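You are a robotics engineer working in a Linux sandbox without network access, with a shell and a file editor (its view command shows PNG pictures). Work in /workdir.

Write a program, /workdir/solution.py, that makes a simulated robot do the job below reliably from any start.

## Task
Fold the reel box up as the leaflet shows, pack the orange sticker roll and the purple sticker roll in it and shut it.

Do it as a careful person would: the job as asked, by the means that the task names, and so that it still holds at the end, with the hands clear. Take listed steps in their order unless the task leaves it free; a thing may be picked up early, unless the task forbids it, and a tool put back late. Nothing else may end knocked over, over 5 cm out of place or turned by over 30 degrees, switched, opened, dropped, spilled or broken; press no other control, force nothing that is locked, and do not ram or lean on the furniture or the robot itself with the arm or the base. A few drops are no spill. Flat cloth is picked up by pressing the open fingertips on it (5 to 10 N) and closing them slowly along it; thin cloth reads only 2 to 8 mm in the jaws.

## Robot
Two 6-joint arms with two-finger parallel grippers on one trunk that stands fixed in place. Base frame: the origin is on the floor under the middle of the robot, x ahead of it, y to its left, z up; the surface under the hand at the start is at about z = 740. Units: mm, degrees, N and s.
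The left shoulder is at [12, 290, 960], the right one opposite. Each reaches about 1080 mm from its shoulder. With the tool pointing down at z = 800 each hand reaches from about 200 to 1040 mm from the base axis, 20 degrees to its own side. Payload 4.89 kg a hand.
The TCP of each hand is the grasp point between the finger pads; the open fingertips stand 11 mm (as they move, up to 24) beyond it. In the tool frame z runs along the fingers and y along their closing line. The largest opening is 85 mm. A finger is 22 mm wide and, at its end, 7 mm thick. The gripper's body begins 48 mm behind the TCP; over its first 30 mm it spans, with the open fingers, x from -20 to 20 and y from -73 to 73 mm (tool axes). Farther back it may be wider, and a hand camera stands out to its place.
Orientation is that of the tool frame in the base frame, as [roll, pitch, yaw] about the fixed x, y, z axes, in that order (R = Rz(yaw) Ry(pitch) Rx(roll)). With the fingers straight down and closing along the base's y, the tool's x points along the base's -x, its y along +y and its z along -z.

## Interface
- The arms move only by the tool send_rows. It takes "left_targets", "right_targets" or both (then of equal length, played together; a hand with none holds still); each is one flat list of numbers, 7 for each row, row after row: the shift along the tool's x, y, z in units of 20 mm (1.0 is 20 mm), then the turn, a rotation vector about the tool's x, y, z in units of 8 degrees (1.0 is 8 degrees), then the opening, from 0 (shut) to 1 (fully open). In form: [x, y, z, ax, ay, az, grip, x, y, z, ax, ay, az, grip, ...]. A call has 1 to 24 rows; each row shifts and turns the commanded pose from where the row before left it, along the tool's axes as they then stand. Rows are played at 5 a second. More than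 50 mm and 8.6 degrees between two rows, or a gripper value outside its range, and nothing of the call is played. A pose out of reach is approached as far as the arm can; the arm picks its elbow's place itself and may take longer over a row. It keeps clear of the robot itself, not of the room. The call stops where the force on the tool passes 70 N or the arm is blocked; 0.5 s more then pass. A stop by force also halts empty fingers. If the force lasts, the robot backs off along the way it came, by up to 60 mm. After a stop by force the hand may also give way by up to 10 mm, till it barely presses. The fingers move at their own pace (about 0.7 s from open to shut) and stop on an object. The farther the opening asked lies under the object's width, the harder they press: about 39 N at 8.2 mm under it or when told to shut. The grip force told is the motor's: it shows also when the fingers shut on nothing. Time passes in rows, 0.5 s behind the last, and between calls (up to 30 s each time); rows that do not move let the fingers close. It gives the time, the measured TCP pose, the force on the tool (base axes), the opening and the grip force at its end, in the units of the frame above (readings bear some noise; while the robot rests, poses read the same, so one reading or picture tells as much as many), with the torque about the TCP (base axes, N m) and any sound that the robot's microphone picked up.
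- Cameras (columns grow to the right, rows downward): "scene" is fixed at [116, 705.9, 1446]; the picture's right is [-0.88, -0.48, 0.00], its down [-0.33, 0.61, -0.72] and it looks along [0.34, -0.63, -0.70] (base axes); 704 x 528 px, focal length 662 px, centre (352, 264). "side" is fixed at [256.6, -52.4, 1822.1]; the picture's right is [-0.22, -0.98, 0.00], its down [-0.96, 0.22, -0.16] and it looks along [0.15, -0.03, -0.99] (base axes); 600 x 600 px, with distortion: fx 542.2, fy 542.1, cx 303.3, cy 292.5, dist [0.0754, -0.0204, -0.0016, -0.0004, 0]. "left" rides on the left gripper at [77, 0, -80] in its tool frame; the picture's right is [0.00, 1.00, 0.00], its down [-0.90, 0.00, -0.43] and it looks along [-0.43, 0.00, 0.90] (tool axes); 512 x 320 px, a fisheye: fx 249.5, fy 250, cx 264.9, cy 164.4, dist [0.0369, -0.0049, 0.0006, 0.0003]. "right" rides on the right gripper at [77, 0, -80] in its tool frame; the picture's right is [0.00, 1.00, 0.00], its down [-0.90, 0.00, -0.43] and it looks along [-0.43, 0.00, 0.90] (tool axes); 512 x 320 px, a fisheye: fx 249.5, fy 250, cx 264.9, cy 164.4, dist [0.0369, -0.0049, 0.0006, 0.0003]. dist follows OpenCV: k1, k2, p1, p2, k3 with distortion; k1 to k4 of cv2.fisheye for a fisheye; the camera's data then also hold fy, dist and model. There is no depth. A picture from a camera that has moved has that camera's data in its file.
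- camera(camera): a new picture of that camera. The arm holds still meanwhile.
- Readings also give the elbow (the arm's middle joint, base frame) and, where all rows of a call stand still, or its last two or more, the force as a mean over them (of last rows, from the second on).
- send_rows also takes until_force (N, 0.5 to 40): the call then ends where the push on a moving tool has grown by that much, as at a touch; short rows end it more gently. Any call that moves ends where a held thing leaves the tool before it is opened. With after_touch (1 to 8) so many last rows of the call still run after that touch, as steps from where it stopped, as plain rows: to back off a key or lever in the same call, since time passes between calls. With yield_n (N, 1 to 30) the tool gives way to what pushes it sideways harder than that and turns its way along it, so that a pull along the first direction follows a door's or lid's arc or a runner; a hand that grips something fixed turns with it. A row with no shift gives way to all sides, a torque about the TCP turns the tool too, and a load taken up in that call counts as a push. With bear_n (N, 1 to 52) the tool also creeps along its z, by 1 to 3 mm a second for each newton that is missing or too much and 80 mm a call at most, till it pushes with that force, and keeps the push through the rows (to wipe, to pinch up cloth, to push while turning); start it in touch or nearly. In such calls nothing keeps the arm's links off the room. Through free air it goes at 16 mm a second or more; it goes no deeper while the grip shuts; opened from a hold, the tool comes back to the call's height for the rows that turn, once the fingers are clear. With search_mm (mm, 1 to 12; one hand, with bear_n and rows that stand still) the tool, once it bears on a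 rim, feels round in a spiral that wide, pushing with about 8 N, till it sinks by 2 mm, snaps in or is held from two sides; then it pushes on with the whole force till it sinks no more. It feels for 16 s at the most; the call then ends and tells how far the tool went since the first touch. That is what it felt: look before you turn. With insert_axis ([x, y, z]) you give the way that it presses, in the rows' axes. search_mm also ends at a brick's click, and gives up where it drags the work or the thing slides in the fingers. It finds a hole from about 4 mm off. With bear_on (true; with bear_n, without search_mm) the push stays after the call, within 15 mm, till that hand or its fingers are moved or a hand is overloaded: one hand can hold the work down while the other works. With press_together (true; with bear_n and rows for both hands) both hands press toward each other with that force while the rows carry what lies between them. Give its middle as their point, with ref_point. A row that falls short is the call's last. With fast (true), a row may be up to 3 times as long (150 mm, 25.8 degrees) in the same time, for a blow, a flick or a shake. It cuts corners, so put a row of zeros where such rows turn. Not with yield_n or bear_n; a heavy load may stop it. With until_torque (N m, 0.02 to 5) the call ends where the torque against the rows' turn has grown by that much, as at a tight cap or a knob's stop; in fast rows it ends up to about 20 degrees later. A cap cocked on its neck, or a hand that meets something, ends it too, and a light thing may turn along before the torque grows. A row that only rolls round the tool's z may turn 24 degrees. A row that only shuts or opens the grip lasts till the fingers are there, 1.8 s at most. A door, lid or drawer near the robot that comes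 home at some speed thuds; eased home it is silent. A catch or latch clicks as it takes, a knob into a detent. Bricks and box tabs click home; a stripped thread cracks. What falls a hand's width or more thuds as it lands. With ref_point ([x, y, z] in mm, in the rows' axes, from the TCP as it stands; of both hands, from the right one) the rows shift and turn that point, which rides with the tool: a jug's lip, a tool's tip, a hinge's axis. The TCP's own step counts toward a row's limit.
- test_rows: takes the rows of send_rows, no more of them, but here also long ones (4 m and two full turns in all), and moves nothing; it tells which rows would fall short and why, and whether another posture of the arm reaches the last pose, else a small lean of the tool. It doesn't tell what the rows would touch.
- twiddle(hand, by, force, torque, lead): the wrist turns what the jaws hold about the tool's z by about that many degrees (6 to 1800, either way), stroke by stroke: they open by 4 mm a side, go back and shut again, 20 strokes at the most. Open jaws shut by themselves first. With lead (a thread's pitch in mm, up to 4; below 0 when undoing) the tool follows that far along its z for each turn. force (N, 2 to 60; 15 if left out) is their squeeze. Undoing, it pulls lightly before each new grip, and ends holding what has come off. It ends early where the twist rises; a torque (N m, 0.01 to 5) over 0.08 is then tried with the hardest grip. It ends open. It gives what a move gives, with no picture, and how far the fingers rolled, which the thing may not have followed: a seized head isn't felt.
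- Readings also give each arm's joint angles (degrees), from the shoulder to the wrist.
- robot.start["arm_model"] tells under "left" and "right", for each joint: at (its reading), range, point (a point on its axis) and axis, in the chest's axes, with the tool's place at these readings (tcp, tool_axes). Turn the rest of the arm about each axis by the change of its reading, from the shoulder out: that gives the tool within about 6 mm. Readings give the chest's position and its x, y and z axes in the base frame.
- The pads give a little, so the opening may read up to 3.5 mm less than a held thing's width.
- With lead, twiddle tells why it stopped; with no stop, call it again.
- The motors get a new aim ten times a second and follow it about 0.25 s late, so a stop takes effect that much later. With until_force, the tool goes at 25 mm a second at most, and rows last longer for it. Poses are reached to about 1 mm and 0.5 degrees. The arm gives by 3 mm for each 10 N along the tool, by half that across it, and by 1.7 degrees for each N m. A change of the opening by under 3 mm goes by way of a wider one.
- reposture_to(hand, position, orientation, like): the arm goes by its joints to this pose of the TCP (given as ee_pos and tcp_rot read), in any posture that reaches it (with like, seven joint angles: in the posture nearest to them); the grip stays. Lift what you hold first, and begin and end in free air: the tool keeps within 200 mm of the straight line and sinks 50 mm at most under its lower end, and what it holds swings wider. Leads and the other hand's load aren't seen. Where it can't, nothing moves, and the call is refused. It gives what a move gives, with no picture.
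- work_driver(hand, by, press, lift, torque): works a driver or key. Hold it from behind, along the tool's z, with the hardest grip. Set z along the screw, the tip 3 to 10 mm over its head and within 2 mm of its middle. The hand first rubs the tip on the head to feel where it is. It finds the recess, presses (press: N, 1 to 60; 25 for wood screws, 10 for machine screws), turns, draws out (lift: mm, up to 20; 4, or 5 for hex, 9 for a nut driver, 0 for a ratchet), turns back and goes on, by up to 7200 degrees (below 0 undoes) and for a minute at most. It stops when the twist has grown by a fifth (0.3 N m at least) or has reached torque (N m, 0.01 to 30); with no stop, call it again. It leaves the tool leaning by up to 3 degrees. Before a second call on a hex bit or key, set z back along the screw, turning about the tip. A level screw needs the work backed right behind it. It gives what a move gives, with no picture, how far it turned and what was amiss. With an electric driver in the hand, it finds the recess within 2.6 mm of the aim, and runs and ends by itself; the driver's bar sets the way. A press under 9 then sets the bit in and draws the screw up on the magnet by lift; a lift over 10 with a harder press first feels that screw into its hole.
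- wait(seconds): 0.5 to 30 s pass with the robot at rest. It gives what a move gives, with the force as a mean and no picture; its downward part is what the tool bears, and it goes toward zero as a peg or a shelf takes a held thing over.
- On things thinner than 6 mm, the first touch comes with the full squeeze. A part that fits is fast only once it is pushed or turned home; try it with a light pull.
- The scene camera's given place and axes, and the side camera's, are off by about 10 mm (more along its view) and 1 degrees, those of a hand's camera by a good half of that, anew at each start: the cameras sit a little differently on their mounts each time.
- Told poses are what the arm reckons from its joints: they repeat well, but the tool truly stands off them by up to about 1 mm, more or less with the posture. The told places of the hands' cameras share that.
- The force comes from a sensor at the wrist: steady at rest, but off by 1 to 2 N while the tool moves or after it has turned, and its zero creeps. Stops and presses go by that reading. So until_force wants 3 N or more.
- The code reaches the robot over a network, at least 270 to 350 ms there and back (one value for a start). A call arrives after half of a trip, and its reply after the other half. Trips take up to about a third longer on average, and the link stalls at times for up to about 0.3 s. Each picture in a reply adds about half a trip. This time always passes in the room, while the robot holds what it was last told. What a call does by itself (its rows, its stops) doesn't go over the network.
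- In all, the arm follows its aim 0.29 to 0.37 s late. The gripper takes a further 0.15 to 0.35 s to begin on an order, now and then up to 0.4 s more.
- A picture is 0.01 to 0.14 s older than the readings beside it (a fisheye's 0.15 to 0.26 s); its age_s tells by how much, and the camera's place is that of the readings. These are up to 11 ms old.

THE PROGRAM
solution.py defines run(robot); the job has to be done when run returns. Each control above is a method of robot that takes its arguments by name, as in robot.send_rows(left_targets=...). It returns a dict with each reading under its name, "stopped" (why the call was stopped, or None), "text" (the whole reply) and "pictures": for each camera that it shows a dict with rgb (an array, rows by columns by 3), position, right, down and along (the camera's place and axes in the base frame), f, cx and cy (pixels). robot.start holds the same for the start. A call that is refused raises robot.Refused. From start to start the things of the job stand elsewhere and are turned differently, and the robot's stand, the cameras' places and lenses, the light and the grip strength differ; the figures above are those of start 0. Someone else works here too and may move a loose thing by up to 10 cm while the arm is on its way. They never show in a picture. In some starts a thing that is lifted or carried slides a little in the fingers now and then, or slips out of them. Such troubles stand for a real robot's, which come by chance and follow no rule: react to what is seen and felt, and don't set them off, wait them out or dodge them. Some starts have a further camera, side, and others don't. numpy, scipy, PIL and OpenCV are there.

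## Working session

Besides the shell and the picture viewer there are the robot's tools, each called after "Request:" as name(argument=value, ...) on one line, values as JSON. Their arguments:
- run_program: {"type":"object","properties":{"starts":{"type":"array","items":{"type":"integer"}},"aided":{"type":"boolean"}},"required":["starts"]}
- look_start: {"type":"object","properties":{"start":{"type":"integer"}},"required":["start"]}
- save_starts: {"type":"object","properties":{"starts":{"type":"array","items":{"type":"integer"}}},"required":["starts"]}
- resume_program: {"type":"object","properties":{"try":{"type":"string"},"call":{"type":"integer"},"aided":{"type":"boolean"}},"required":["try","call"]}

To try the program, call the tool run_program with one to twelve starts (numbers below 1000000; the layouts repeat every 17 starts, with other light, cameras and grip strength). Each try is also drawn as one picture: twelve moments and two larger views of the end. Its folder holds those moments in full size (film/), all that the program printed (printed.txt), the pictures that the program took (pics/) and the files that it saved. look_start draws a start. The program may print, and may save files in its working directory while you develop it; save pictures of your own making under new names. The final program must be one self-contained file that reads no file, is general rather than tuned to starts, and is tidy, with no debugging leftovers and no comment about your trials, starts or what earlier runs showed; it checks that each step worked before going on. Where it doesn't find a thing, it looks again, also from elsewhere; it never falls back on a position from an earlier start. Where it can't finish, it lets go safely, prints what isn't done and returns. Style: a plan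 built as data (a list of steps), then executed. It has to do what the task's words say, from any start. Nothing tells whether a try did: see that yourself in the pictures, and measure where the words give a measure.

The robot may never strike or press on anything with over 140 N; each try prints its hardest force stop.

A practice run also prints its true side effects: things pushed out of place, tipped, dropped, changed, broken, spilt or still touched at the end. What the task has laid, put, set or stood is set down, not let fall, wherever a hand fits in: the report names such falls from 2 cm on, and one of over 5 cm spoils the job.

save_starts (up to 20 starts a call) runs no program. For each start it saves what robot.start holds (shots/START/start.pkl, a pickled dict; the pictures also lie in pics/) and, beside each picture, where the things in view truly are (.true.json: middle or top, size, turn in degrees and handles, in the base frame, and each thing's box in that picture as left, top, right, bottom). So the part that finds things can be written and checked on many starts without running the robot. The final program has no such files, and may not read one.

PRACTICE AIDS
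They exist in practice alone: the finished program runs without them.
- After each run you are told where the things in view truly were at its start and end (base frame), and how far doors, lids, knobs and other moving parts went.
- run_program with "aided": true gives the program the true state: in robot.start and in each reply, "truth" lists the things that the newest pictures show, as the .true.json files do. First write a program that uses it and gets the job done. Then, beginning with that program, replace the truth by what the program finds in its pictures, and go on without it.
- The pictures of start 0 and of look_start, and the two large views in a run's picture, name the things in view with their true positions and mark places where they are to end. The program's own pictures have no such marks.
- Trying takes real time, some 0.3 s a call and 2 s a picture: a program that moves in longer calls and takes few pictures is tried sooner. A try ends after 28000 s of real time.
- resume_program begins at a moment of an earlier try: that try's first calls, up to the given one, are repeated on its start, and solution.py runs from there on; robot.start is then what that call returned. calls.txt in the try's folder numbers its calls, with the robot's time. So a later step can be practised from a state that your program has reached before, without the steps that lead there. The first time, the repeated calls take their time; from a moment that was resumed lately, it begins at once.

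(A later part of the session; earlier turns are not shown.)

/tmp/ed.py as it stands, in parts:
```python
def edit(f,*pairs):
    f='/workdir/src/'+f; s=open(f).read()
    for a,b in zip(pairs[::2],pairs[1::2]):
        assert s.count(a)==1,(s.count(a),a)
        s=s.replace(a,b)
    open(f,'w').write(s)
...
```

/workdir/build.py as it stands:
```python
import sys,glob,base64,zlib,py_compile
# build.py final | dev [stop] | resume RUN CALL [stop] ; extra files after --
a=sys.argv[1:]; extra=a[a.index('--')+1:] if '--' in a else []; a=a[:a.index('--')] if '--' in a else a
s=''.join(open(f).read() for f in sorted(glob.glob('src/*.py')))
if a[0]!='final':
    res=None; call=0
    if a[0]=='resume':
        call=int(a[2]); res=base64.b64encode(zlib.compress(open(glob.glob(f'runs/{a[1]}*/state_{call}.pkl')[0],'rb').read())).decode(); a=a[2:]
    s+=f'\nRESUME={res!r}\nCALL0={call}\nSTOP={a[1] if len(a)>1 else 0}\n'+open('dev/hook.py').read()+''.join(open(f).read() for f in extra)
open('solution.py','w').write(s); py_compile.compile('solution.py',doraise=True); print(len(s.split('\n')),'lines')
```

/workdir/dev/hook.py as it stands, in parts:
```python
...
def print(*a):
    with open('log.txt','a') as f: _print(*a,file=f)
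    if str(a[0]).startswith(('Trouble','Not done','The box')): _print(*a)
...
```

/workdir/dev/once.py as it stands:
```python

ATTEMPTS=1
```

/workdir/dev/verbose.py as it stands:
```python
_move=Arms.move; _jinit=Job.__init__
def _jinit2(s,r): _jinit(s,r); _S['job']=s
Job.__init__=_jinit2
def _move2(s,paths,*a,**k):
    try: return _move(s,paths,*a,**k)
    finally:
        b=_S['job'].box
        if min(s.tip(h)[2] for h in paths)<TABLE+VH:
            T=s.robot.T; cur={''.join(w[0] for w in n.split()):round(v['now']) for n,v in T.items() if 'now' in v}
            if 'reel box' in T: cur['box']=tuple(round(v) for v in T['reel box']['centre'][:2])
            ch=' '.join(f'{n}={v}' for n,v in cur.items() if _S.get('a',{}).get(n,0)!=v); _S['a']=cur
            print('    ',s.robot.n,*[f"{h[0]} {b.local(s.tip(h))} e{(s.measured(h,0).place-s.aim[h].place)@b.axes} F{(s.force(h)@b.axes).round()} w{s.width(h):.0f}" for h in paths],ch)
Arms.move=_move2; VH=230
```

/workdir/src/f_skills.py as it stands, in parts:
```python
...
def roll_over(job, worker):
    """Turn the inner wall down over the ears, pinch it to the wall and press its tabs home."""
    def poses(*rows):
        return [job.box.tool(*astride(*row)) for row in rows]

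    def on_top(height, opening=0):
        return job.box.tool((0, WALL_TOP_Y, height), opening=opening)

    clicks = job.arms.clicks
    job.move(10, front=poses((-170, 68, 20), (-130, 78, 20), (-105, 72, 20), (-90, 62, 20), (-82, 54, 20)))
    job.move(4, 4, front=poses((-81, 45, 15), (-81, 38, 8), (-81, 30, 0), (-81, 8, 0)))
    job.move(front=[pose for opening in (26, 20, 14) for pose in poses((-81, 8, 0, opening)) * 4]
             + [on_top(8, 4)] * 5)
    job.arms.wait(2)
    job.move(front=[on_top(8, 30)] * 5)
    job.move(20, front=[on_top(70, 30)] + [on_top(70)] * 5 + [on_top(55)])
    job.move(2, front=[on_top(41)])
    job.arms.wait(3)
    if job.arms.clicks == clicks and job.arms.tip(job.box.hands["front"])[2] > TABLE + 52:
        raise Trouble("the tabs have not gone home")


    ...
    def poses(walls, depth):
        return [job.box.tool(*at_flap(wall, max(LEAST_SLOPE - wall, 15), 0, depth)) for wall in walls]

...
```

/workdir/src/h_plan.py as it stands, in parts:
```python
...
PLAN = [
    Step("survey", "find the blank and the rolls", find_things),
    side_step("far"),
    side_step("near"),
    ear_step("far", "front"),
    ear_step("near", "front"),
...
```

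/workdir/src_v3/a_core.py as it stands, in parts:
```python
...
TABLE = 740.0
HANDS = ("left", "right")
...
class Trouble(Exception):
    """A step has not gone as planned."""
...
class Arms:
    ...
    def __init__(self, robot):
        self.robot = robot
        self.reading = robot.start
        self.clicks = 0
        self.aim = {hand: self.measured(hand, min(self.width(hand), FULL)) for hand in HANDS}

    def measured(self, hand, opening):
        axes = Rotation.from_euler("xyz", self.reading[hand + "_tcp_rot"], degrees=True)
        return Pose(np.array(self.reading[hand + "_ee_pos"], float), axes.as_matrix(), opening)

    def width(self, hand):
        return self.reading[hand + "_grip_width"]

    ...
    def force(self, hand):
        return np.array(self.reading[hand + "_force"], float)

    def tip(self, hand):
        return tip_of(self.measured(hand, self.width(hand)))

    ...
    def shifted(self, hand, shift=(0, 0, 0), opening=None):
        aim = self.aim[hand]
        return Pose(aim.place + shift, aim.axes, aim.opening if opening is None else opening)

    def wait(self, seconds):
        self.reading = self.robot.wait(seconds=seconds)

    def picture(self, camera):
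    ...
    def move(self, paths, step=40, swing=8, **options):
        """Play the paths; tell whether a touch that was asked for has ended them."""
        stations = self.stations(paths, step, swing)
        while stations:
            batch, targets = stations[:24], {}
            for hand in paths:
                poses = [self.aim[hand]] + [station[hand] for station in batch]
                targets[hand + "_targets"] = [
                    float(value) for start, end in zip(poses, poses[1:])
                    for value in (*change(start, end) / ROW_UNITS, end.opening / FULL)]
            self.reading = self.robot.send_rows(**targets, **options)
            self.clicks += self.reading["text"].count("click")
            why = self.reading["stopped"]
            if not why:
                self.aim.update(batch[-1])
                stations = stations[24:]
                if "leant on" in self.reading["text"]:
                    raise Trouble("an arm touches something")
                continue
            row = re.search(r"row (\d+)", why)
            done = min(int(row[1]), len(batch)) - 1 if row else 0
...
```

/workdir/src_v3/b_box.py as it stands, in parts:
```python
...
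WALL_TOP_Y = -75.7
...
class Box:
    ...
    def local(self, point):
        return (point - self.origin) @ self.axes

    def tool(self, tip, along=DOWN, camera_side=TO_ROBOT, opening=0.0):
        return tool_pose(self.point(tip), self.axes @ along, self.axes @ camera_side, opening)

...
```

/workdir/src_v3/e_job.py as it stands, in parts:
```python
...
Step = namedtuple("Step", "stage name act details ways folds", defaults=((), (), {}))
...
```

Request:
resume_program(try="072_start88", call=226, aided=true)

```text
start 88: the program ran to its end; ended at 541 s after 51 calls; force stops 0; side effects: none; picture: runs/073_start88/film.png
truly, at the start (base frame, mm): reel box middle [506.0, 256.0, 741.0], turned 5.0 degrees; sticker roll middle [448.0, 1.0, 750.0], turned 171.0 degrees; reel box inside top [506.0, 257.0, 743.0], turned 5.0 degrees; sticker roll middle [474.0, -110.0, 750.0], turned 41.0 degrees; reel box right back ear middle [595.0, 366.0, 741.0], turned to 0.0 degrees (shut 90.0, open 0.0); reel box right lid wing middle [577.0, 466.0, 741.0], turned to 0.0 degrees (shut 90.0, open 0.0); reel box right side middle [604.0, 263.0, 741.0], turned to -0.0 degrees (shut 90.0, open 0.0); reel box back wall middle [498.0, 358.0, 741.0], turned to -0.0 degrees (shut 90.0, open 0.0); reel box lid middle [490.0, 456.0, 741.0], turned to 0.0 degrees (shut 90.0, open 0.0); leaflet middle [846.0, 184.0, 873.0], turned -90.0 degrees; reel box right front ear middle [612.0, 159.0, 741.0], turned to -0.0 degrees (shut 90.0, open 0.0); reel box lid flap middle [482.0, 549.0, 741.0], turned to 0.0 degrees (shut 90.0, open 0.0); reel box inner wall middle [519.0, 98.0, 741.0], turned to 0.0 degrees (shut 90.0, open 0.0); reel box left back ear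 middle [400.0, 350.0, 741.0], turned to 0.0 degrees (shut 90.0, open 0.0); reel box left lid wing middle [402.0, 452.0, 741.0], turned to 0.0 degrees (shut 90.0, open 0.0); reel box front wall middle [514.0, 153.0, 741.0], turned to -0.0 degrees (shut 90.0, open 0.0)
truly, at the end (base frame, mm): reel box middle [512.0, 257.0, 741.0], turned 2.0 degrees; sticker roll middle [448.0, 1.0, 750.0], turned 171.0 degrees; reel box inside top [512.0, 259.0, 743.0], turned 2.0 degrees; sticker roll middle [474.0, -110.0, 750.0], turned 41.0 degrees; reel box wall top middle [514.0, 181.0, 790.0], turned to 85.3 degrees (shut 90.0, open 0.0); reel box front wall middle [515.0, 178.0, 766.0], turned to 89.4 degrees (shut 90.0, open 0.0); reel box inner wall middle [514.0, 185.0, 766.0], turned to 93.8 degrees (shut 90.0, open 0.0); reel box left front ear middle [470.0, 180.0, 765.0], turned to 89.6 degrees (shut 90.0, open 0.0); reel box right front ear middle [559.0, 182.0, 765.0], turned to 89.6 degrees (shut 90.0, open 0.0); reel box lid middle [506.0, 458.0, 742.0], turned to -0.3 degrees (shut 90.0, open 0.0); reel box left side middle [439.0, 255.0, 766.0], turned to 91.4 degrees (shut 90.0, open 0.0); reel box right side middle [585.0, 259.0, 766.0], turned to 91.5 degrees (shut 90.0, open 0.0); reel box left back ear middle [463.0, 330.0, 765.0], turned to 92.0 degrees (shut 90.0, open 0.0); reel box right back ear middle [556.0, 334.0, 765.0], turned to 90.5 degrees (shut 90.0, open 0.0); reel box left lid wing middle [418.0, 458.0, 742.0], turned to 0.2 degrees (shut 90.0, open 0.0); reel box right lid wing middle [594.0, 464.0, 742.0], turned to 0.1 degrees (shut 90.0, open 0.0)
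truly, parts that move: reel box right back ear turns from 90 (shut) to 0 (open) degrees: 0 at the start, -74.4 to 157.2 on the way, 90.5 at the end; reel box right lid wing turns from 90 (shut) to 0 (open) degrees: 0 at the start, 0 to 0.2 on the way, 0.1 at the end; reel box right side turns from 90 (shut) to 0 (open) degrees: -0 at the start, -0 to 159.5 on the way, 91.5 at the end; reel box back wall turns from 90 (shut) to 0 (open) degrees: -0 at the start, -0.1 to 0.4 on the way, 0.2 at the end; reel box lid turns from 90 (shut) to 0 (open) degrees: 0 at the start, -0.3 to 0 on the way, -0.3 at the end; reel box right front ear turns from 90 (shut) to 0 (open) degrees: -0 at the start, -74.5 to 157.9 on the way, 89.6 at the end; reel box lid flap turns from 90 (shut) to 0 (open) degrees: 0 at the start, 0 to 0.2 on the way, 0.2 at the end; reel box inner wall turns from 90 (shut) to 0 (open) degrees: 0 at the start, 0 to 108.8 on the way, 93.8 at the end
The box is folded, packed and shut.
```

```bash
cd /workdir && cut -c1-190 runs/073_start88/log.txt | sed -E 's/ l \[[^]]*\] e\[[^]]*\] F\[[^]]*\] w0//' | awk '{k=$0; sub(/^ *[0-9]+ /,"",k); if (k!=p) print; p=k}'
```

```text
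# 11 roll the inner wall over and click its tabs in call 226 t 453 [120.]
     227 r [   0.1 -194.9   90.4] e[-0.  -0.4  0.4] F[ 4.  1. -1.] w33 iw=2 wt=39 fw=51 lfe=92 rfe=92 ls=92 rs=92 lbe=92 rbe=91 box=(51
  glance q0.98 [-0.5  0.5 -0.1]
     230 r [  -0.1 -194.8   79.3] e[-0.2 -0.3 -0. ] F[ 0. -1.  0.] w33 
     231 r [  -0.5 -195.3   59.1] e[-0.6 -0.9 -0.2] F[-0. -0.  0.] w33 
     232 r [  -0.6 -155.    61.8] e[-0.7 -0.4 -0.5] F[-0. -1. -0.] w33 
     233 r [  -0.1 -115.    71.9] e[-0.2 -0.5 -0.4] F[-0. -1. -0.] w32 wt=40 fw=64
     234 r [ -0.3 -89.8  66.3] e[-0.4 -0.3 -0. ] F[ 0. -2.  1.] w33 iw=3 wt=50 fw=78
     235 r [  0.1 -75.   57. ] e[ 0.  -0.4  0.7] F[ 1. -1.  2.] w33 iw=5 wt=61 fw=87
     236 r [ -0.6 -68.   49.2] e[-0.6 -1.5  0.9] F[ 2. -2.  4.] w33 iw=7 wt=72 fw=91
     237 r [ -0.7 -66.4  41.6] e[-0.6 -1.4  0.8] F[ 0. -2.  3.] w33 iw=8 wt=90
     238 r [ -0.5 -65.3  36.7] e[-0.5 -0.8  0.9] F[-1. -1.  4.] w33 iw=11 wt=98
     239 r [ -0.2 -64.7  31.9] e[-0.2 -0.4  1.9] F[-1. -0.  4.] w33 iw=23 wt=99
     240 r [ -1.  -64.5   8.4] e[-1.  -0.1  0.3] F[-2. -0.  2.] w34 iw=49 wt=98
     241 r [ -0.8 -68.1   6.7] e[-0.9 -0.1 -1.3] F[-3.  2. -1.] w27 iw=58 fw=90 lfe=91 rfe=91 box=(511, 256)
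     242 r [ -0.4 -68.2   7.2] e[-0.5 -0.2 -0.8] F[-3.  1. -2.] w27 lfe=90 rfe=90
     243 r [ -0.5 -68.5   7.3] e[-0.6 -0.5 -0.7] F[-2.  1. -2.] w27 
     244 r [ -0.4 -68.5   7.3] e[-0.5 -0.5 -0.7] F[-2.  1. -1.] w27 iw=59
     245 r [ -0.3 -69.8   7.5] e[-0.3  1.  -0.7] F[-2.  5. -1.] w24 iw=65 wt=95 fw=89
     246 r [ -0.3 -69.9   7.4] e[-0.2  0.9 -0.7] F[-1.  5. -1.] w24 wt=94
     247 r [ -0.3 -69.9   7.4] e[-0.2  0.9 -0.7] F[-1.  6. -1.] w24 iw=66
     248 r [ -0.2 -70.    7.4] e[-0.1  0.8 -0.7] F[-1.  5. -1.] w24 
     249 r [ -0.1 -72.3   8.1] e[-0.   1.5  0. ] F[-1.  6.  0.] w20 iw=85 wt=82 ls=91
     250 r [ -0.1 -72.5   8.1] e[-0.   1.3  0. ] F[-1.  6. -1.] w19 iw=86 wt=81
     251 r [  0.  -72.7   8.1] e[0.1 1.1 0. ] F[-1.  6. -0.] w19 iw=87 wt=80
     252 r [  0.  -72.8   8.1] e[0.1 1.  0. ] F[-1.  5. -0.] w18 iw=88 wt=79
     253 r [ -0.2 -76.4   8.5] e[-0.1 -0.8  0.6] F[-1.  1.  2.] w10 iw=109 wt=70 fw=90
     254 r [ -0.1 -77.    8.4] e[-0.1 -1.3  0.5] F[-4. -1.  3.] w9 wt=71
     255 r [ -0.1 -77.    8.4] e[-0.1 -1.3  0.5] F[-4. -1.  3.] w9 wt=72
     256 r [ -0.  -77.    8.3] e[ 0.  -1.3  0.4] F[-3. -1.  3.] w9 
     259 r [ -0.9 -76.4   7.1] e[-0.9 -0.7 -0.8] F[-1.  0. -1.] w30 iw=103 wt=76
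     260 r [ -0.9 -76.4   7.1] e[-0.9 -0.7 -0.8] F[-1.  0. -1.] w30 iw=102 wt=77
     261 r [ -0.9 -76.4   7.1] e[-0.9 -0.7 -0.8] F[-1.  0. -1.] w30 
     262 r [ -0.9 -76.4   7.1] e[-0.9 -0.7 -0.8] F[-2.  0. -1.] w30 
     263 r [ -0.9 -76.4   7.1] e[-0.9 -0.7 -0.8] F[-2.  0. -1.] w30 rbe=90
     264 r [ -0.3 -76.8  69.3] e[-0.3 -1.2 -0.6] F[-1.  0. -2.] w30 box=(512, 256)
     265 r [ -0.1 -76.5  69.4] e[-0.1 -0.9 -0.6] F[-2.  0. -2.] w0 wt=78
     266 r [ -0.1 -76.5  69.4] e[-0.1 -0.9 -0.6] F[-1.  0. -2.] w0 iw=101
     267 r [ -0.1 -76.5  69.4] e[-0.1 -0.9 -0.6] F[-2.  0. -2.] w0 
     268 r [ -0.1 -76.5  69.4] e[-0.1 -0.9 -0.6] F[-1.  0. -2.] w0 
     270 r [ -0.  -76.3  54.6] e[-0.  -0.6 -0.4] F[-1.  0. -1.] w0 
   TEXT 271 528.4 ['heard: click, click']
     271 r [  0.  -75.1  50. ] e[-0.   0.4  9. ] F[-5. -1. 17.] w0 iw=94 wt=85
     273 r [ -0.  -76.4  88.8] e[-0.  -0.7 -1.2] F[-1.  0. -2.] w0 fw=89 box=(512, 257)
  look q0.99 [511.9 257.1   1.7] [-0.1  0.1 -0.3] fw=89/89 wt=101/85 iw=88/94
Done: roll the inner wall over and click its tabs in
The box is folded, packed and shut.
```

```bash
cd /workdir && cat > vl.sh <<'E'
#!/bin/bash
# compact verbose log: drop the given hand's columns and repeated lines
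cut -c1-230 runs/$1*/log.txt | sed -E "s/ $2 \[[^]]*\] e\[[^]]*\] F\[[^]]*\] w[0-9]+//" | awk '{k=$0; sub(/^ *[0-9]+ /,"",k); if (k!=p) print; p=k}'
E
chmod +x vl.sh; python3 build.py resume 072_start88 226 12 -- dev/verbose.py dev/once.py
```

```text
1511 lines
```

Request:
resume_program(try="072_start88", call=226, aided=true)

```text
start 88: the program ran to its end; ended at 503 s after 18 calls; force stops 0; side effects: none; picture: runs/074_start88/film.png
truly, at the start (base frame, mm): reel box middle [506.0, 256.0, 741.0], turned 5.0 degrees; sticker roll middle [448.0, 1.0, 750.0], turned 171.0 degrees; reel box inside top [506.0, 257.0, 743.0], turned 5.0 degrees; sticker roll middle [474.0, -110.0, 750.0], turned 41.0 degrees; reel box right back ear middle [595.0, 366.0, 741.0], turned to 0.0 degrees (shut 90.0, open 0.0); reel box right lid wing middle [577.0, 466.0, 741.0], turned to 0.0 degrees (shut 90.0, open 0.0); reel box right side middle [604.0, 263.0, 741.0], turned to -0.0 degrees (shut 90.0, open 0.0); reel box back wall middle [498.0, 358.0, 741.0], turned to -0.0 degrees (shut 90.0, open 0.0); reel box lid middle [490.0, 456.0, 741.0], turned to 0.0 degrees (shut 90.0, open 0.0); leaflet middle [846.0, 184.0, 873.0], turned -90.0 degrees; reel box right front ear middle [612.0, 159.0, 741.0], turned to -0.0 degrees (shut 90.0, open 0.0); reel box lid flap middle [482.0, 549.0, 741.0], turned to 0.0 degrees (shut 90.0, open 0.0); reel box inner wall middle [519.0, 98.0, 741.0], turned to 0.0 degrees (shut 90.0, open 0.0); reel box left back ear middle [400.0, 350.0, 741.0], turned to 0.0 degrees (shut 90.0, open 0.0); reel box left lid wing middle [402.0, 452.0, 741.0], turned to 0.0 degrees (shut 90.0, open 0.0); reel box front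 wall middle [514.0, 153.0, 741.0], turned to -0.0 degrees (shut 90.0, open 0.0)
truly, at the end (base frame, mm): reel box middle [511.0, 256.0, 741.0], turned 2.0 degrees; sticker roll middle [448.0, 1.0, 750.0], turned 171.0 degrees; reel box inside top [511.0, 258.0, 743.0], turned 2.0 degrees; sticker roll middle [474.0, -110.0, 750.0], turned 41.0 degrees; reel box wall top middle [514.0, 180.0, 790.0], turned to 86.0 degrees (shut 90.0, open 0.0); reel box front wall middle [514.0, 177.0, 766.0], turned to 89.4 degrees (shut 90.0, open 0.0); reel box inner wall middle [513.0, 184.0, 766.0], turned to 93.1 degrees (shut 90.0, open 0.0); reel box left front ear middle [469.0, 179.0, 765.0], turned to 89.6 degrees (shut 90.0, open 0.0); reel box lid middle [505.0, 458.0, 742.0], turned to -0.2 degrees (shut 90.0, open 0.0); reel box left side middle [438.0, 254.0, 766.0], turned to 91.4 degrees (shut 90.0, open 0.0); reel box right side middle [584.0, 259.0, 766.0], turned to 91.5 degrees (shut 90.0, open 0.0); reel box left back ear middle [462.0, 330.0, 765.0], turned to 92.0 degrees (shut 90.0, open 0.0); reel box right back ear middle [555.0, 333.0, 765.0], turned to 90.6 degrees (shut 90.0, open 0.0); reel box left lid wing middle [417.0, 458.0, 742.0], turned to 0.2 degrees (shut 90.0, open 0.0); reel box right lid wing middle [592.0, 464.0, 742.0], turned to 0.1 degrees (shut 90.0, open 0.0); reel box lid flap middle [502.0, 551.0, 742.0], turned to 0.2 degrees (shut 90.0, open 0.0)
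truly, parts that move: reel box right back ear turns from 90 (shut) to 0 (open) degrees: 0 at the start, 0 to 90.6 on the way, 90.6 at the end; reel box right lid wing turns from 90 (shut) to 0 (open) degrees: 0 at the start, 0 to 0.2 on the way, 0.1 at the end; reel box right side turns from 90 (shut) to 0 (open) degrees: -0 at the start, -0 to 91.6 on the way, 91.5 at the end; reel box back wall turns from 90 (shut) to 0 (open) degrees: -0 at the start, -0 to 0.3 on the way, 0.1 at the end; reel box lid turns from 90 (shut) to 0 (open) degrees: 0 at the start, -0.3 to 0 on the way, -0.2 at the end; reel box right front ear turns from 90 (shut) to 0 (open) degrees: -0 at the start, -0 to 92 on the way, 89.6 at the end; reel box lid flap turns from 90 (shut) to 0 (open) degrees: 0 at the start, 0 to 0.2 on the way, 0.2 at the end; reel box inner wall turns from 90 (shut) to 0 (open) degrees: 0 at the start, 0 to 103 on the way, 93.1 at the end
The box is folded, packed and shut.
```

```bash
cd /workdir && ./vl.sh 074 l
```

```text
# 11 roll the inner wall over and click its tabs in call 226 t 453 [120.]
     227 r [   0.3 -194.8   90.4] e[ 0.2 -0.3  0.4] F[ 4.  1. -1.] w33 iw=2 wt=39 fw=51 lfe=92 rfe=92 ls=92 rs=92 lbe=92 rbe=91 box=(510, 256)
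  glance q0.98 [-0.5  0.7 -0.1]
     230 r [  -0.  -194.8   79.2] e[-0.1 -0.3 -0.1] F[ 0. -1.  0.] w33 
     231 r [  -0.9 -194.9   59.6] e[-1.  -0.4  0.3] F[ 0. -1. -0.] w33 
     232 r [ -0.1 -67.5  48.8] e[-0.2 -1.   0.5] F[-1. -2.  3.] w33 iw=7 wt=73 fw=91
     233 r [ -0.5 -64.9   8.7] e[-0.5 -0.5  0.6] F[-1.  1.  2.] w34 iw=49 wt=98
     234 r [ -0.5 -74.4   8.9] e[-0.5  1.1  1. ] F[-3.  6.  2.] w15 iw=99 wt=73 fw=89 lfe=90 rfe=90 ls=91
     236 r [ -0.4 -76.2   7.7] e[-0.4 -0.5 -0.3] F[-1. -0. -1.] w30 iw=102 wt=77 fw=90 box=(511, 256)
     237 r [ -0.6 -76.8  54.5] e[-0.7 -1.1 -0.5] F[-2. -0. -1.] w0 iw=101 wt=78
   TEXT 238 491.0 ['heard: click, click']
     238 r [ -0.2 -74.9  49.9] e[-0.3  0.6  8.9] F[-5. -1. 17.] w0 iw=94 wt=86
     240 r [ -0.1 -76.5  88.9] e[-0.1 -0.8 -1.1] F[-1.  0. -1.] w0 iw=93 fw=89
  look q0.99 [511.  256.9   1.8] [ 0.   0.9 -0.2] fw=90/89 wt=91/86 iw=90/93
Done: roll the inner wall over and click its tabs in
The box is folded, packed and shut.
```

```bash
cd /workdir && cat > dev/x1.py <<'E'

def _rest(job,*a):
    for h in HANDS: job.arms.aim[h]=job.arms.measured(h,4 if h=='right' else 0)
    job.arms.aim['left']=job.arms.shifted('left',(0,0,-14))
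    on_top=lambda height,opening=0: job.box.tool((0,WALL_TOP_Y,height),opening=opening)
    print('start',job.arms.width('right'),job.arms.reading['right_grasp_force'],job.box.local(job.arms.tip('right')),job.force('front'),{k:v.get('now') for k,v in job.arms.robot.T.items() if 'wall' in k or 'front' in k})
    job.move(front=[on_top(8, 30)] * 5)
    job.move(20, front=[on_top(70, 30)] + [on_top(70)] * 5 + [on_top(55)])
    job.move(2, front=[on_top(41)])
    job.arms.wait(3)
PLAN[11]=Step('x',PLAN[11].name,_rest)
E
python3 build.py resume 072_start88 226 12 -- dev/verbose.py dev/once.py dev/x1.py
```

```text
1522 lines
```

Request:
resume_program(try="072_start88", call=235, aided=true)

```text
start 88: the program ran to its end; ended at 494 s after 4 calls; force stops 0; side effects: reel box is still touched; reel box roll is still touched; picture: runs/075_start88/film.png
truly, at the start (base frame, mm): reel box middle [506.0, 256.0, 741.0], turned 5.0 degrees; sticker roll middle [448.0, 1.0, 750.0], turned 171.0 degrees; reel box inside top [506.0, 257.0, 743.0], turned 5.0 degrees; sticker roll middle [474.0, -110.0, 750.0], turned 41.0 degrees; reel box right back ear middle [595.0, 366.0, 741.0], turned to 0.0 degrees (shut 90.0, open 0.0); reel box right lid wing middle [577.0, 466.0, 741.0], turned to 0.0 degrees (shut 90.0, open 0.0); reel box right side middle [604.0, 263.0, 741.0], turned to -0.0 degrees (shut 90.0, open 0.0); reel box back wall middle [498.0, 358.0, 741.0], turned to -0.0 degrees (shut 90.0, open 0.0); reel box lid middle [490.0, 456.0, 741.0], turned to 0.0 degrees (shut 90.0, open 0.0); leaflet middle [846.0, 184.0, 873.0], turned -90.0 degrees; reel box right front ear middle [612.0, 159.0, 741.0], turned to -0.0 degrees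 (shut 90.0, open 0.0); reel box lid flap middle [482.0, 549.0, 741.0], turned to 0.0 degrees (shut 90.0, open 0.0); reel box inner wall middle [519.0, 98.0, 741.0], turned to 0.0 degrees (shut 90.0, open 0.0); reel box left back ear middle [400.0, 350.0, 741.0], turned to 0.0 degrees (shut 90.0, open 0.0); reel box left lid wing middle [402.0, 452.0, 741.0], turned to 0.0 degrees (shut 90.0, open 0.0); reel box front wall middle [514.0, 153.0, 741.0], turned to -0.0 degrees (shut 90.0, open 0.0)
truly, at the end (base frame, mm): reel box middle [511.0, 256.0, 741.0], turned 2.0 degrees; sticker roll middle [448.0, 1.0, 750.0], turned 171.0 degrees; reel box inside top [511.0, 258.0, 743.0], turned 2.0 degrees; sticker roll middle [474.0, -110.0, 750.0], turned 41.0 degrees; reel box wall top middle [513.0, 180.0, 791.0], turned to 70.1 degrees (shut 90.0, open 0.0); reel box inner wall middle [513.0, 185.0, 768.0], turned to 105.4 degrees (shut 90.0, open 0.0); reel box front wall middle [514.0, 177.0, 766.0], turned to 89.6 degrees (shut 90.0, open 0.0); reel box left back ear middle [462.0, 329.0, 765.0], turned to 92.0 degrees (shut 90.0, open 0.0); reel box right back ear middle [555.0, 333.0, 765.0], turned to 90.6 degrees (shut 90.0, open 0.0); reel box left front ear middle [469.0, 179.0, 765.0], turned to 89.6 degrees (shut 90.0, open 0.0); reel box back wall middle [508.0, 359.0, 741.0], turned to 0.3 degrees (shut 90.0, open 0.0); reel box right front ear middle [558.0, 182.0, 765.0], turned to 89.6 degrees (shut 90.0, open 0.0); reel box left side middle [438.0, 254.0, 766.0], turned to 91.4 degrees (shut 90.0, open 0.0); reel box right side middle [584.0, 258.0, 766.0], turned to 91.5 degrees (shut 90.0, open 0.0); reel box lid middle [505.0, 457.0, 742.0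], turned to -0.3 degrees (shut 90.0, open 0.0); reel box left lid wing middle [417.0, 458.0, 742.0], turned to 0.2 degrees (shut 90.0, open 0.0)
truly, parts that move: reel box right back ear turns from 90 (shut) to 0 (open) degrees: 0 at the start, 0 to 90.6 on the way, 90.6 at the end; reel box right lid wing turns from 90 (shut) to 0 (open) degrees: 0 at the start, 0 to 0.2 on the way, 0.2 at the end; reel box right side turns from 90 (shut) to 0 (open) degrees: -0 at the start, -0 to 91.6 on the way, 91.5 at the end; reel box back wall turns from 90 (shut) to 0 (open) degrees: -0 at the start, -0 to 0.3 on the way, 0.3 at the end; reel box lid turns from 90 (shut) to 0 (open) degrees: 0 at the start, -0.3 to 0 on the way, -0.3 at the end; reel box right front ear turns from 90 (shut) to 0 (open) degrees: -0 at the start, -0 to 92 on the way, 89.6 at the end; reel box lid flap turns from 90 (shut) to 0 (open) degrees: 0 at the start, 0 to 0 on the way, 0 at the end; reel box inner wall turns from 90 (shut) to 0 (open) degrees: 0 at the start, 0 to 105.7 on the way, 105.4 at the end
The box is folded, packed and shut.
```

```bash
cd /workdir && ./vl.sh 075 l
```

```text
# 11 roll the inner wall over and click its tabs in call 226 t 482 
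start 13.6 13.3 [  0.2 -74.9   8.9] [-2.5  3.3  2.3] {'inner wall': 102.8, 'front wall': 89.4, 'wall top': 71.0, 'left front ear': 89.6, 'right front ear': 89.6, 'back wall': 0.3}
     227 r [  0.1 -76.6   6.5] e[ 0.1 -0.7 -1.5] F[-1. -0. -1.] w30 iw=106 fw=90 wt=70 lfe=90 rfe=90 lbe=92 rbe=91 ls=91 rs=92 box=(511, 256)
     228 r [  0.2 -76.6  53.9] e[ 0.2 -0.7 -1.1] F[-1. -0. -1.] w0 
     229 r [ -0.4 -76.5  51.4] e[-0.4 -0.7 10.4] F[-7. -4. 22.] w0 iw=105
Done: roll the inner wall over and click its tabs in
The box is folded, packed and shut.
```

```bash
cd /workdir && python3 - <<'E'
s=open('dev/x1.py').read()
s=s.replace("    job.move(front=[on_top(8, 30)] * 5)\n","""    for o in (4,4,0,0):
        job.move(front=[on_top(8, o)] * 5); print(o,job.arms.width('right'),job.arms.reading['right_grasp_force'])
    job.move(2,front=[on_top(5, 0)]*2)
    job.move(front=[on_top(8, 30)] * 5)
""")
open('dev/x2.py','w').write(s)
E
python3 build.py resume 072_start88 226 12 -- dev/verbose.py dev/once.py dev/x2.py
```

```text
1525 lines
```

Request:
resume_program(try="072_start88", call=235, aided=true)

```text
start 88: the program ran to its end; ended at 505 s after 9 calls; force stops 0; side effects: reel box is still touched; reel box roll is still touched; picture: runs/076_start88/film.png
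truly, at the start (base frame, mm): reel box middle [506.0, 256.0, 741.0], turned 5.0 degrees; sticker roll middle [448.0, 1.0, 750.0], turned 171.0 degrees; reel box inside top [506.0, 257.0, 743.0], turned 5.0 degrees; sticker roll middle [474.0, -110.0, 750.0], turned 41.0 degrees; reel box right back ear middle [595.0, 366.0, 741.0], turned to 0.0 degrees (shut 90.0, open 0.0); reel box right lid wing middle [577.0, 466.0, 741.0], turned to 0.0 degrees (shut 90.0, open 0.0); reel box right side middle [604.0, 263.0, 741.0], turned to -0.0 degrees (shut 90.0, open 0.0); reel box back wall middle [498.0, 358.0, 741.0], turned to -0.0 degrees (shut 90.0, open 0.0); reel box lid middle [490.0, 456.0, 741.0], turned to 0.0 degrees (shut 90.0, open 0.0); leaflet middle [846.0, 184.0, 873.0], turned -90.0 degrees; reel box right front ear middle [612.0, 159.0, 741.0], turned to -0.0 degrees (shut 90.0, open 0.0); reel box lid flap middle [482.0, 549.0, 741.0], turned to 0.0 degrees (shut 90.0, open 0.0); reel box inner wall middle [519.0, 98.0, 741.0], turned to 0.0 degrees (shut 90.0, open 0.0); reel box left back ear middle [400.0, 350.0, 741.0], turned to 0.0 degrees (shut 90.0, open 0.0); reel box left lid wing middle [402.0, 452.0, 741.0], turned to 0.0 degrees (shut 90.0, open 0.0); reel box front wall middle [514.0, 153.0, 741.0], turned to -0.0 degrees (shut 90.0, open 0.0)
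truly, at the end (base frame, mm): reel box middle [511.0, 256.0, 741.0], turned 2.0 degrees; sticker roll middle [448.0, 1.0, 750.0], turned 171.0 degrees; reel box inside top [511.0, 258.0, 743.0], turned 2.0 degrees; sticker roll middle [474.0, -110.0, 750.0], turned 41.0 degrees; reel box wall top middle [514.0, 181.0, 790.0], turned to 85.8 degrees (shut 90.0, open 0.0); reel box inner wall middle [514.0, 184.0, 766.0], turned to 93.3 degrees (shut 90.0, open 0.0); reel box front wall middle [514.0, 177.0, 766.0], turned to 90.5 degrees (shut 90.0, open 0.0); reel box left back ear middle [463.0, 329.0, 765.0], turned to 92.0 degrees (shut 90.0, open 0.0); reel box right back ear middle [555.0, 333.0, 765.0], turned to 90.6 degrees (shut 90.0, open 0.0); reel box back wall middle [508.0, 359.0, 741.0], turned to 0.3 degrees (shut 90.0, open 0.0); reel box left side middle [438.0, 254.0, 766.0], turned to 91.4 degrees (shut 90.0, open 0.0); reel box right side middle [585.0, 258.0, 766.0], turned to 91.5 degrees (shut 90.0, open 0.0); reel box lid middle [505.0, 457.0, 742.0], turned to -0.3 degrees (shut 90.0, open 0.0); reel box left lid wing middle [417.0, 458.0, 742.0], turned to 0.2 degrees (shut 90.0, open 0.0); reel box right lid wing middle [593.0, 463.0, 742.0], turned to 0.1 degrees (shut 90.0, open 0.0); reel box lid flap middle [502.0, 551.0, 742.0], turned to 0.2 degrees (shut 90.0, open 0.0)
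truly, parts that move: reel box right back ear turns from 90 (shut) to 0 (open) degrees: 0 at the start, 0 to 90.6 on the way, 90.6 at the end; reel box right lid wing turns from 90 (shut) to 0 (open) degrees: 0 at the start, 0 to 0.1 on the way, 0.1 at the end; reel box right side turns from 90 (shut) to 0 (open) degrees: -0 at the start, -0 to 91.5 on the way, 91.5 at the end; reel box back wall turns from 90 (shut) to 0 (open) degrees: -0 at the start, -0 to 0.3 on the way, 0.3 at the end; reel box lid turns from 90 (shut) to 0 (open) degrees: 0 at the start, -0.3 to 0 on the way, -0.3 at the end; reel box right front ear turns from 90 (shut) to 0 (open) degrees: -0 at the start, -0 to -0 on the way, -0 at the end; reel box lid flap turns from 90 (shut) to 0 (open) degrees: 0 at the start, 0 to 0.2 on the way, 0.2 at the end; reel box inner wall turns from 90 (shut) to 0 (open) degrees: 0 at the start, 0 to 109 on the way, 93.3 at the end
The box is folded, packed and shut.
```

```bash
cd /workdir && ./vl.sh 076 l
```

```text
# 11 roll the inner wall over and click its tabs in call 226 t 482 
start 13.6 13.3 [  0.2 -74.9   8.9] [-2.5  3.3  2.3] {'inner wall': 102.8, 'front wall': 89.4, 'wall top': 71.0, 'left front ear': 89.6, 'back wall': 0.3}
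     227 r [  0.2 -77.    8.9] e[ 0.2 -1.2  1. ] F[-2.  1.  4.] w9 iw=109 fw=90 wt=71 lfe=90 lbe=92 rbe=91 ls=91 rs=92 box=(511, 256)
4 9.2 10.8
     228 r [  0.3 -77.    8.9] e[ 0.2 -1.2  1. ] F[-2.  2.  4.] w9 iw=108 wt=72
4 9.2 10.7
     229 r [  0.3 -76.9   8.8] e[ 0.3 -1.1  1.1] F[-2.  0.  4.] w9 
0 9.2 20.9
     230 r [  0.4 -76.9   8.8] e[ 0.4 -1.1  1.1] F[-1.  2.  2.] w9 
0 9.2 20.7
     231 r [  0.5 -76.9   8.8] e[ 0.5 -1.1  4.1] F[-3.  0.  9.] w9 
     232 r [  0.  -77.2   6.7] e[ 0.  -1.4 -1.3] F[-1. -0. -1.] w30 iw=103 wt=76
     233 r [ -0.7 -76.8  54.2] e[-0.5 -0.9 -0.8] F[-1.  0. -1.] w0 
   TEXT 234 500.6 ['heard: click, click']
     234 r [ -0.2 -75.3  49.8] e[-0.2  0.5  8.8] F[-5. -0. 19.] w0 iw=93 wt=86
Done: roll the inner wall over and click its tabs in
The box is folded, packed and shut.
```

```bash
cd /workdir && python3 - <<'E'
import sys; sys.path.insert(0,'/tmp')
from ed import *
edit('f_skills.py','''    clicks = job.arms.clicks
    job.move(10, front=poses((-170, 68, 20), (-130, 78, 20), (-105, 72, 20), (-90, 62, 20), (-82, 54, 20)))
''','''    if job.box.folds["inner wall"] < 40:
        job.move(10, front=poses((-170, 68, 20), (-130, 78, 20), (-105, 72, 20), (-90, 62, 20), (-82, 54, 20)))
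    else:
        job.move(10, front=poses((-180, 68, 30, 70), (-84, 68, 30, 70), *[(-82, 54, 20)] * 3))
''','''    job.move(front=[pose for opening in (26, 20, 14) for pose in poses((-81, 8, 0, opening)) * 4]
             + [on_top(8, 4)] * 5)
    job.arms.wait(2)
''','''    job.move(front=[pose for opening in (26, 20, 14) for pose in poses((-81, 8, 0, opening)) * 4]
             + [on_top(8, 4)] * 5)
    job.move(front=[on_top(8)] * 12)
''','''    if job.arms.clicks == clicks and job.arms.tip(job.box.hands["front"])[2] > TABLE + 52:
        raise Trouble("the tabs have not gone home")
''','''    if not job.arms.clicked:
        raise Trouble("the tabs have not clicked home")
''')
edit('a_core.py','''        self.clicks = 0
''','''        self.clicked = False
''','''    def wait(self, seconds):
        self.reading = self.robot.wait(seconds=seconds)
''','''    def take(self, reading):
        self.reading = reading
        self.clicked |= "click" in reading["text"]

    def wait(self, seconds):
        self.take(self.robot.wait(seconds=seconds))
''','''            self.reading = self.robot.send_rows(**targets, **options)
            self.clicks += self.reading["text"].count("click")
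''','''            self.take(self.robot.send_rows(**targets, **options))
''')
E
python3 build.py resume 072_start96 287 13 -- dev/verbose.py dev/split.py
```

```text
1523 lines
```

Request:
resume_program(try="072_start96", call=287, aided=true)

```text
start 96: the program ran to its end; ended at 642 s after 35 calls; force stops 0; side effects: none; picture: runs/077_start96/film.png
truly, at the start (base frame, mm): reel box middle [397.0, 118.0, 741.0], turned -9.0 degrees; sticker roll middle [419.0, -134.0, 750.0], turned 21.0 degrees; reel box inside top [397.0, 119.0, 743.0], turned -9.0 degrees; sticker roll middle [613.0, -18.0, 750.0], turned 22.0 degrees; leaflet middle [705.0, 260.0, 873.0], turned -100.0 degrees; reel box right lid wing middle [517.0, 305.0, 741.0], turned to 0.0 degrees (shut 90.0, open 0.0); reel box lid flap middle [445.0, 408.0, 741.0], turned to 0.0 degrees (shut 90.0, open 0.0); reel box right back ear middle [510.0, 203.0, 741.0], turned to 0.0 degrees (shut 90.0, open 0.0); reel box lid middle [430.0, 316.0, 741.0], turned to 0.0 degrees (shut 90.0, open 0.0); reel box back wall middle [414.0, 220.0, 741.0], turned to -0.0 degrees (shut 90.0, open 0.0); reel box left lid wing middle [344.0, 334.0, 741.0], turned to 0.0 degrees (shut 90.0, open 0.0); reel box right side middle [494.0, 102.0, 741.0], turned to -0.0 degrees (shut 90.0, open 0.0)
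truly, at the end (base frame, mm): reel box middle [390.0, 89.0, 741.0], turned -29.0 degrees; sticker roll middle [419.0, -134.0, 750.0], turned 21.0 degrees; reel box inside top [391.0, 90.0, 743.0], turned -29.0 degrees; sticker roll middle [613.0, -18.0, 750.0], turned 22.0 degrees; reel box wall top middle [353.0, 23.0, 790.0], turned to 90.0 degrees (shut 90.0, open 0.0); reel box front wall middle [351.0, 20.0, 766.0], turned to 89.4 degrees (shut 90.0, open 0.0); reel box inner wall middle [355.0, 26.0, 766.0], turned to 89.1 degrees (shut 90.0, open 0.0); reel box right front ear middle [391.0, 1.0, 765.0], turned to 89.6 degrees (shut 90.0, open 0.0); reel box left front ear middle [314.0, 45.0, 765.0], turned to 89.6 degrees (shut 90.0, open 0.0); reel box lid middle [489.0, 264.0, 742.0], turned to -0.9 degrees (shut 90.0, open 0.0); reel box right side middle [454.0, 53.0, 766.0], turned to 91.5 degrees (shut 90.0, open 0.0); reel box left side middle [326.0, 125.0, 766.0], turned to 90.4 degrees (shut 90.0, open 0.0); reel box left back ear middle [387.0, 178.0, 765.0], turned to 90.3 degrees (shut 90.0, open 0.0); reel box right back ear middle [468.0, 132.0, 765.0], turned to 90.5 degrees (shut 90.0, open 0.0); reel box left lid wing middle [414.0, 310.0, 742.0], turned to 0.2 degrees (shut 90.0, open 0.0); leaflet middle [708.0, 259.0, 873.0], turned -99.0 degrees
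truly, parts that move: reel box right lid wing turns from 90 (shut) to 0 (open) degrees: 0 at the start, 0 to 0.2 on the way, 0.2 at the end; reel box lid flap turns from 90 (shut) to 0 (open) degrees: 0 at the start, 0 to 0.3 on the way, 0.2 at the end; reel box right back ear turns from 90 (shut) to 0 (open) degrees: 0 at the start, -74.8 to 157.5 on the way, 90.5 at the end; reel box lid turns from 90 (shut) to 0 (open) degrees: 0 at the start, -11.6 to 0.2 on the way, -0.9 at the end; reel box back wall turns from 90 (shut) to 0 (open) degrees: -0 at the start, -0.2 to 9.3 on the way, 0.9 at the end; reel box left lid wing turns from 90 (shut) to 0 (open) degrees: 0 at the start, 0 to 0.2 on the way, 0.2 at the end; reel box right side turns from 90 (shut) to 0 (open) degrees: -0 at the start, -0 to 159.6 on the way, 91.5 at the end; reel box left back ear turns from 90 (shut) to 0 (open) degrees: 0 at the start, -76 to 157.2 on the way, 90.3 at the end
Trouble with 'lift the back wall off the table': the back wall stands at 1 degrees
Not done: lift the back wall off the table
```

```bash
cd /workdir && ./vl.sh 077 x
```

```text
# 12 lift the back wall off the table call 287 t 589 [45.]
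     288 l [-89.  120.7  89.9] e[-0.   0.6 -0.1] F[-5. -5. -0.] w0 r [20.3 45.6 89.3] e[ 0.3  0.7 -0.7] F[-2.  4. -0.] w0 wt=90 fw=89 iw=89 lfe=90 rfe=90 ls=90 rs=92 lbe=90 rbe=91 box=(389, 88)
  glance q0.93 [ 0.4  0.2 -0. ]
     291 l [-89.7 120.5  22.9] e[-0.4  0.4 -0.1] F[-0. -0. -0.] w0 r [19.8 45.2  9.4] e[-0.2  0.2 -0.6] F[0. 0. 0.] w0 
     292 l [-90.1 119.7   3. ] e[-0.9 -0.4 -0. ] F[-0. -1. -0.] w0 r [20.1 45.4  5.3] e[ 0.2  0.3 15.2] F[-4. -8. 38.] w0 
     293 l [-89.7 120.2   1.5] e[-0.4  0.2  0.5] F[-0. -1.  0.] w0 
     294 l [-89.5 120.2   0.2] e[-0.3  0.2  0.2] F[-1. -0. -0.] w0 
     295 l [-89.9 120.   -0.3] e[-0.6 -0.   0.7] F[-3. -2.  5.] w0 
     296 l [-89.7 120.1  -0.3] e[-0.4  0.1 -0.3] F[-2. -2.  3.] w0 
     297 r [20.3 45.7  5.2] e[ 0.4  0.5 18.5] F[-3. -7. 44.] w0 
     298 l [-84.2 120.4  -0.2] e[-1.4  0.4  0.1] F[-2. -1.  2.] w0 
     299 l [-84.  120.6  -0.1] e[-4.5  0.5  0.2] F[-11.   1.   5.] w0 box=(389, 89)
     300 l [-82.1 121.8   0.1] e[-6.   1.7  0.4] F[-18.   4.   6.] w0 box=(390, 89)
     301 l [-81.  121.9  -0. ] e[-6.2  1.7  0.3] F[-20.   5.   6.] w0 box=(391, 89)
     302 l [-79.2 122.5   1.3] e[-6.7  2.5 -2.7] F[-19.   8.  -1.] w0 l=-2 bw=2 box=(392, 88)
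     303 l [-78.6 121.8   4.8] e[-7.1  2.4 -3.4] F[-17.   7.  -4.] w0 l=-8 bw=6
     304 l [-77.7 119.8   8. ] e[-7.   1.7 -4.3] F[-16.   6.  -5.] w0 l=-12 bw=9 box=(393, 88)
     305 l [-70.1 116.9  15.6] e[-0.6  0.4 -0.8] F[-1. -1. -0.] w0 l=-2 bw=2
     306 l [-69.2 114.6  19.7] e[-0.4  0.1 -0.5] F[ 0. -0.  0.] w0 rbe=90
     307 l [-68.7 112.6  23.2] e[-0.3  0.5 -0.6] F[-0. -1. -1.] w0 box=(393, 89)
     308 l [-68.4 109.9  26.4] e[-0.6  0.4 -0.7] F[ 0. -0. -0.] w0 
     309 l [-67.9 106.6  29.1] e[-0.5  0.2 -1.1] F[-0. -0. -0.] w0 bw=1
     310 l [-67.8 103.7  31.6] e[-0.7  0.6 -1.3] F[-1. -0. -0.] w0 
     311 l [-66.8 100.2  34.8] e[-0.2  0.6 -0.4] F[-1. -1. -1.] w0 
     312 l [-66.9  96.5  36.3] e[-0.7  0.8 -0.8] F[-0. -1.  0.] w0 
     313 l [-66.9  96.6  36.4] e[-0.6  0.9 -0.7] F[-0. -1.  0.] w0 
     314 l [-66.9  96.6  36.4] e[-0.6  0.9 -0.7] F[-1. -1.  0.] w0 
     316 l [-66.9  96.6  36.4] e[-0.6  0.9 -0.7] F[-1. -0.  0.] w0 
     317 l [-117.7   96.    36.8] e[-0.7  0.4 -0.3] F[ 0. -1.  1.] w0 l=-1
     318 l [-117.4   96.2   89.2] e[-0.4  0.6 -0.8] F[-0. -1.  1.] w0 r [19.8 44.6 89.2] e[-0.1 -0.5 -0.8] F[ 0. -0. -0.] w0 box=(390, 89)
  look q0.99 [390.9  90.3 -29.4] [ 0.9  1.3 -0.4] bw=1/1 l=-1/-1
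Trouble with 'lift the back wall off the table': the back wall stands at 1 degrees
Not done: lift the back wall off the table
```

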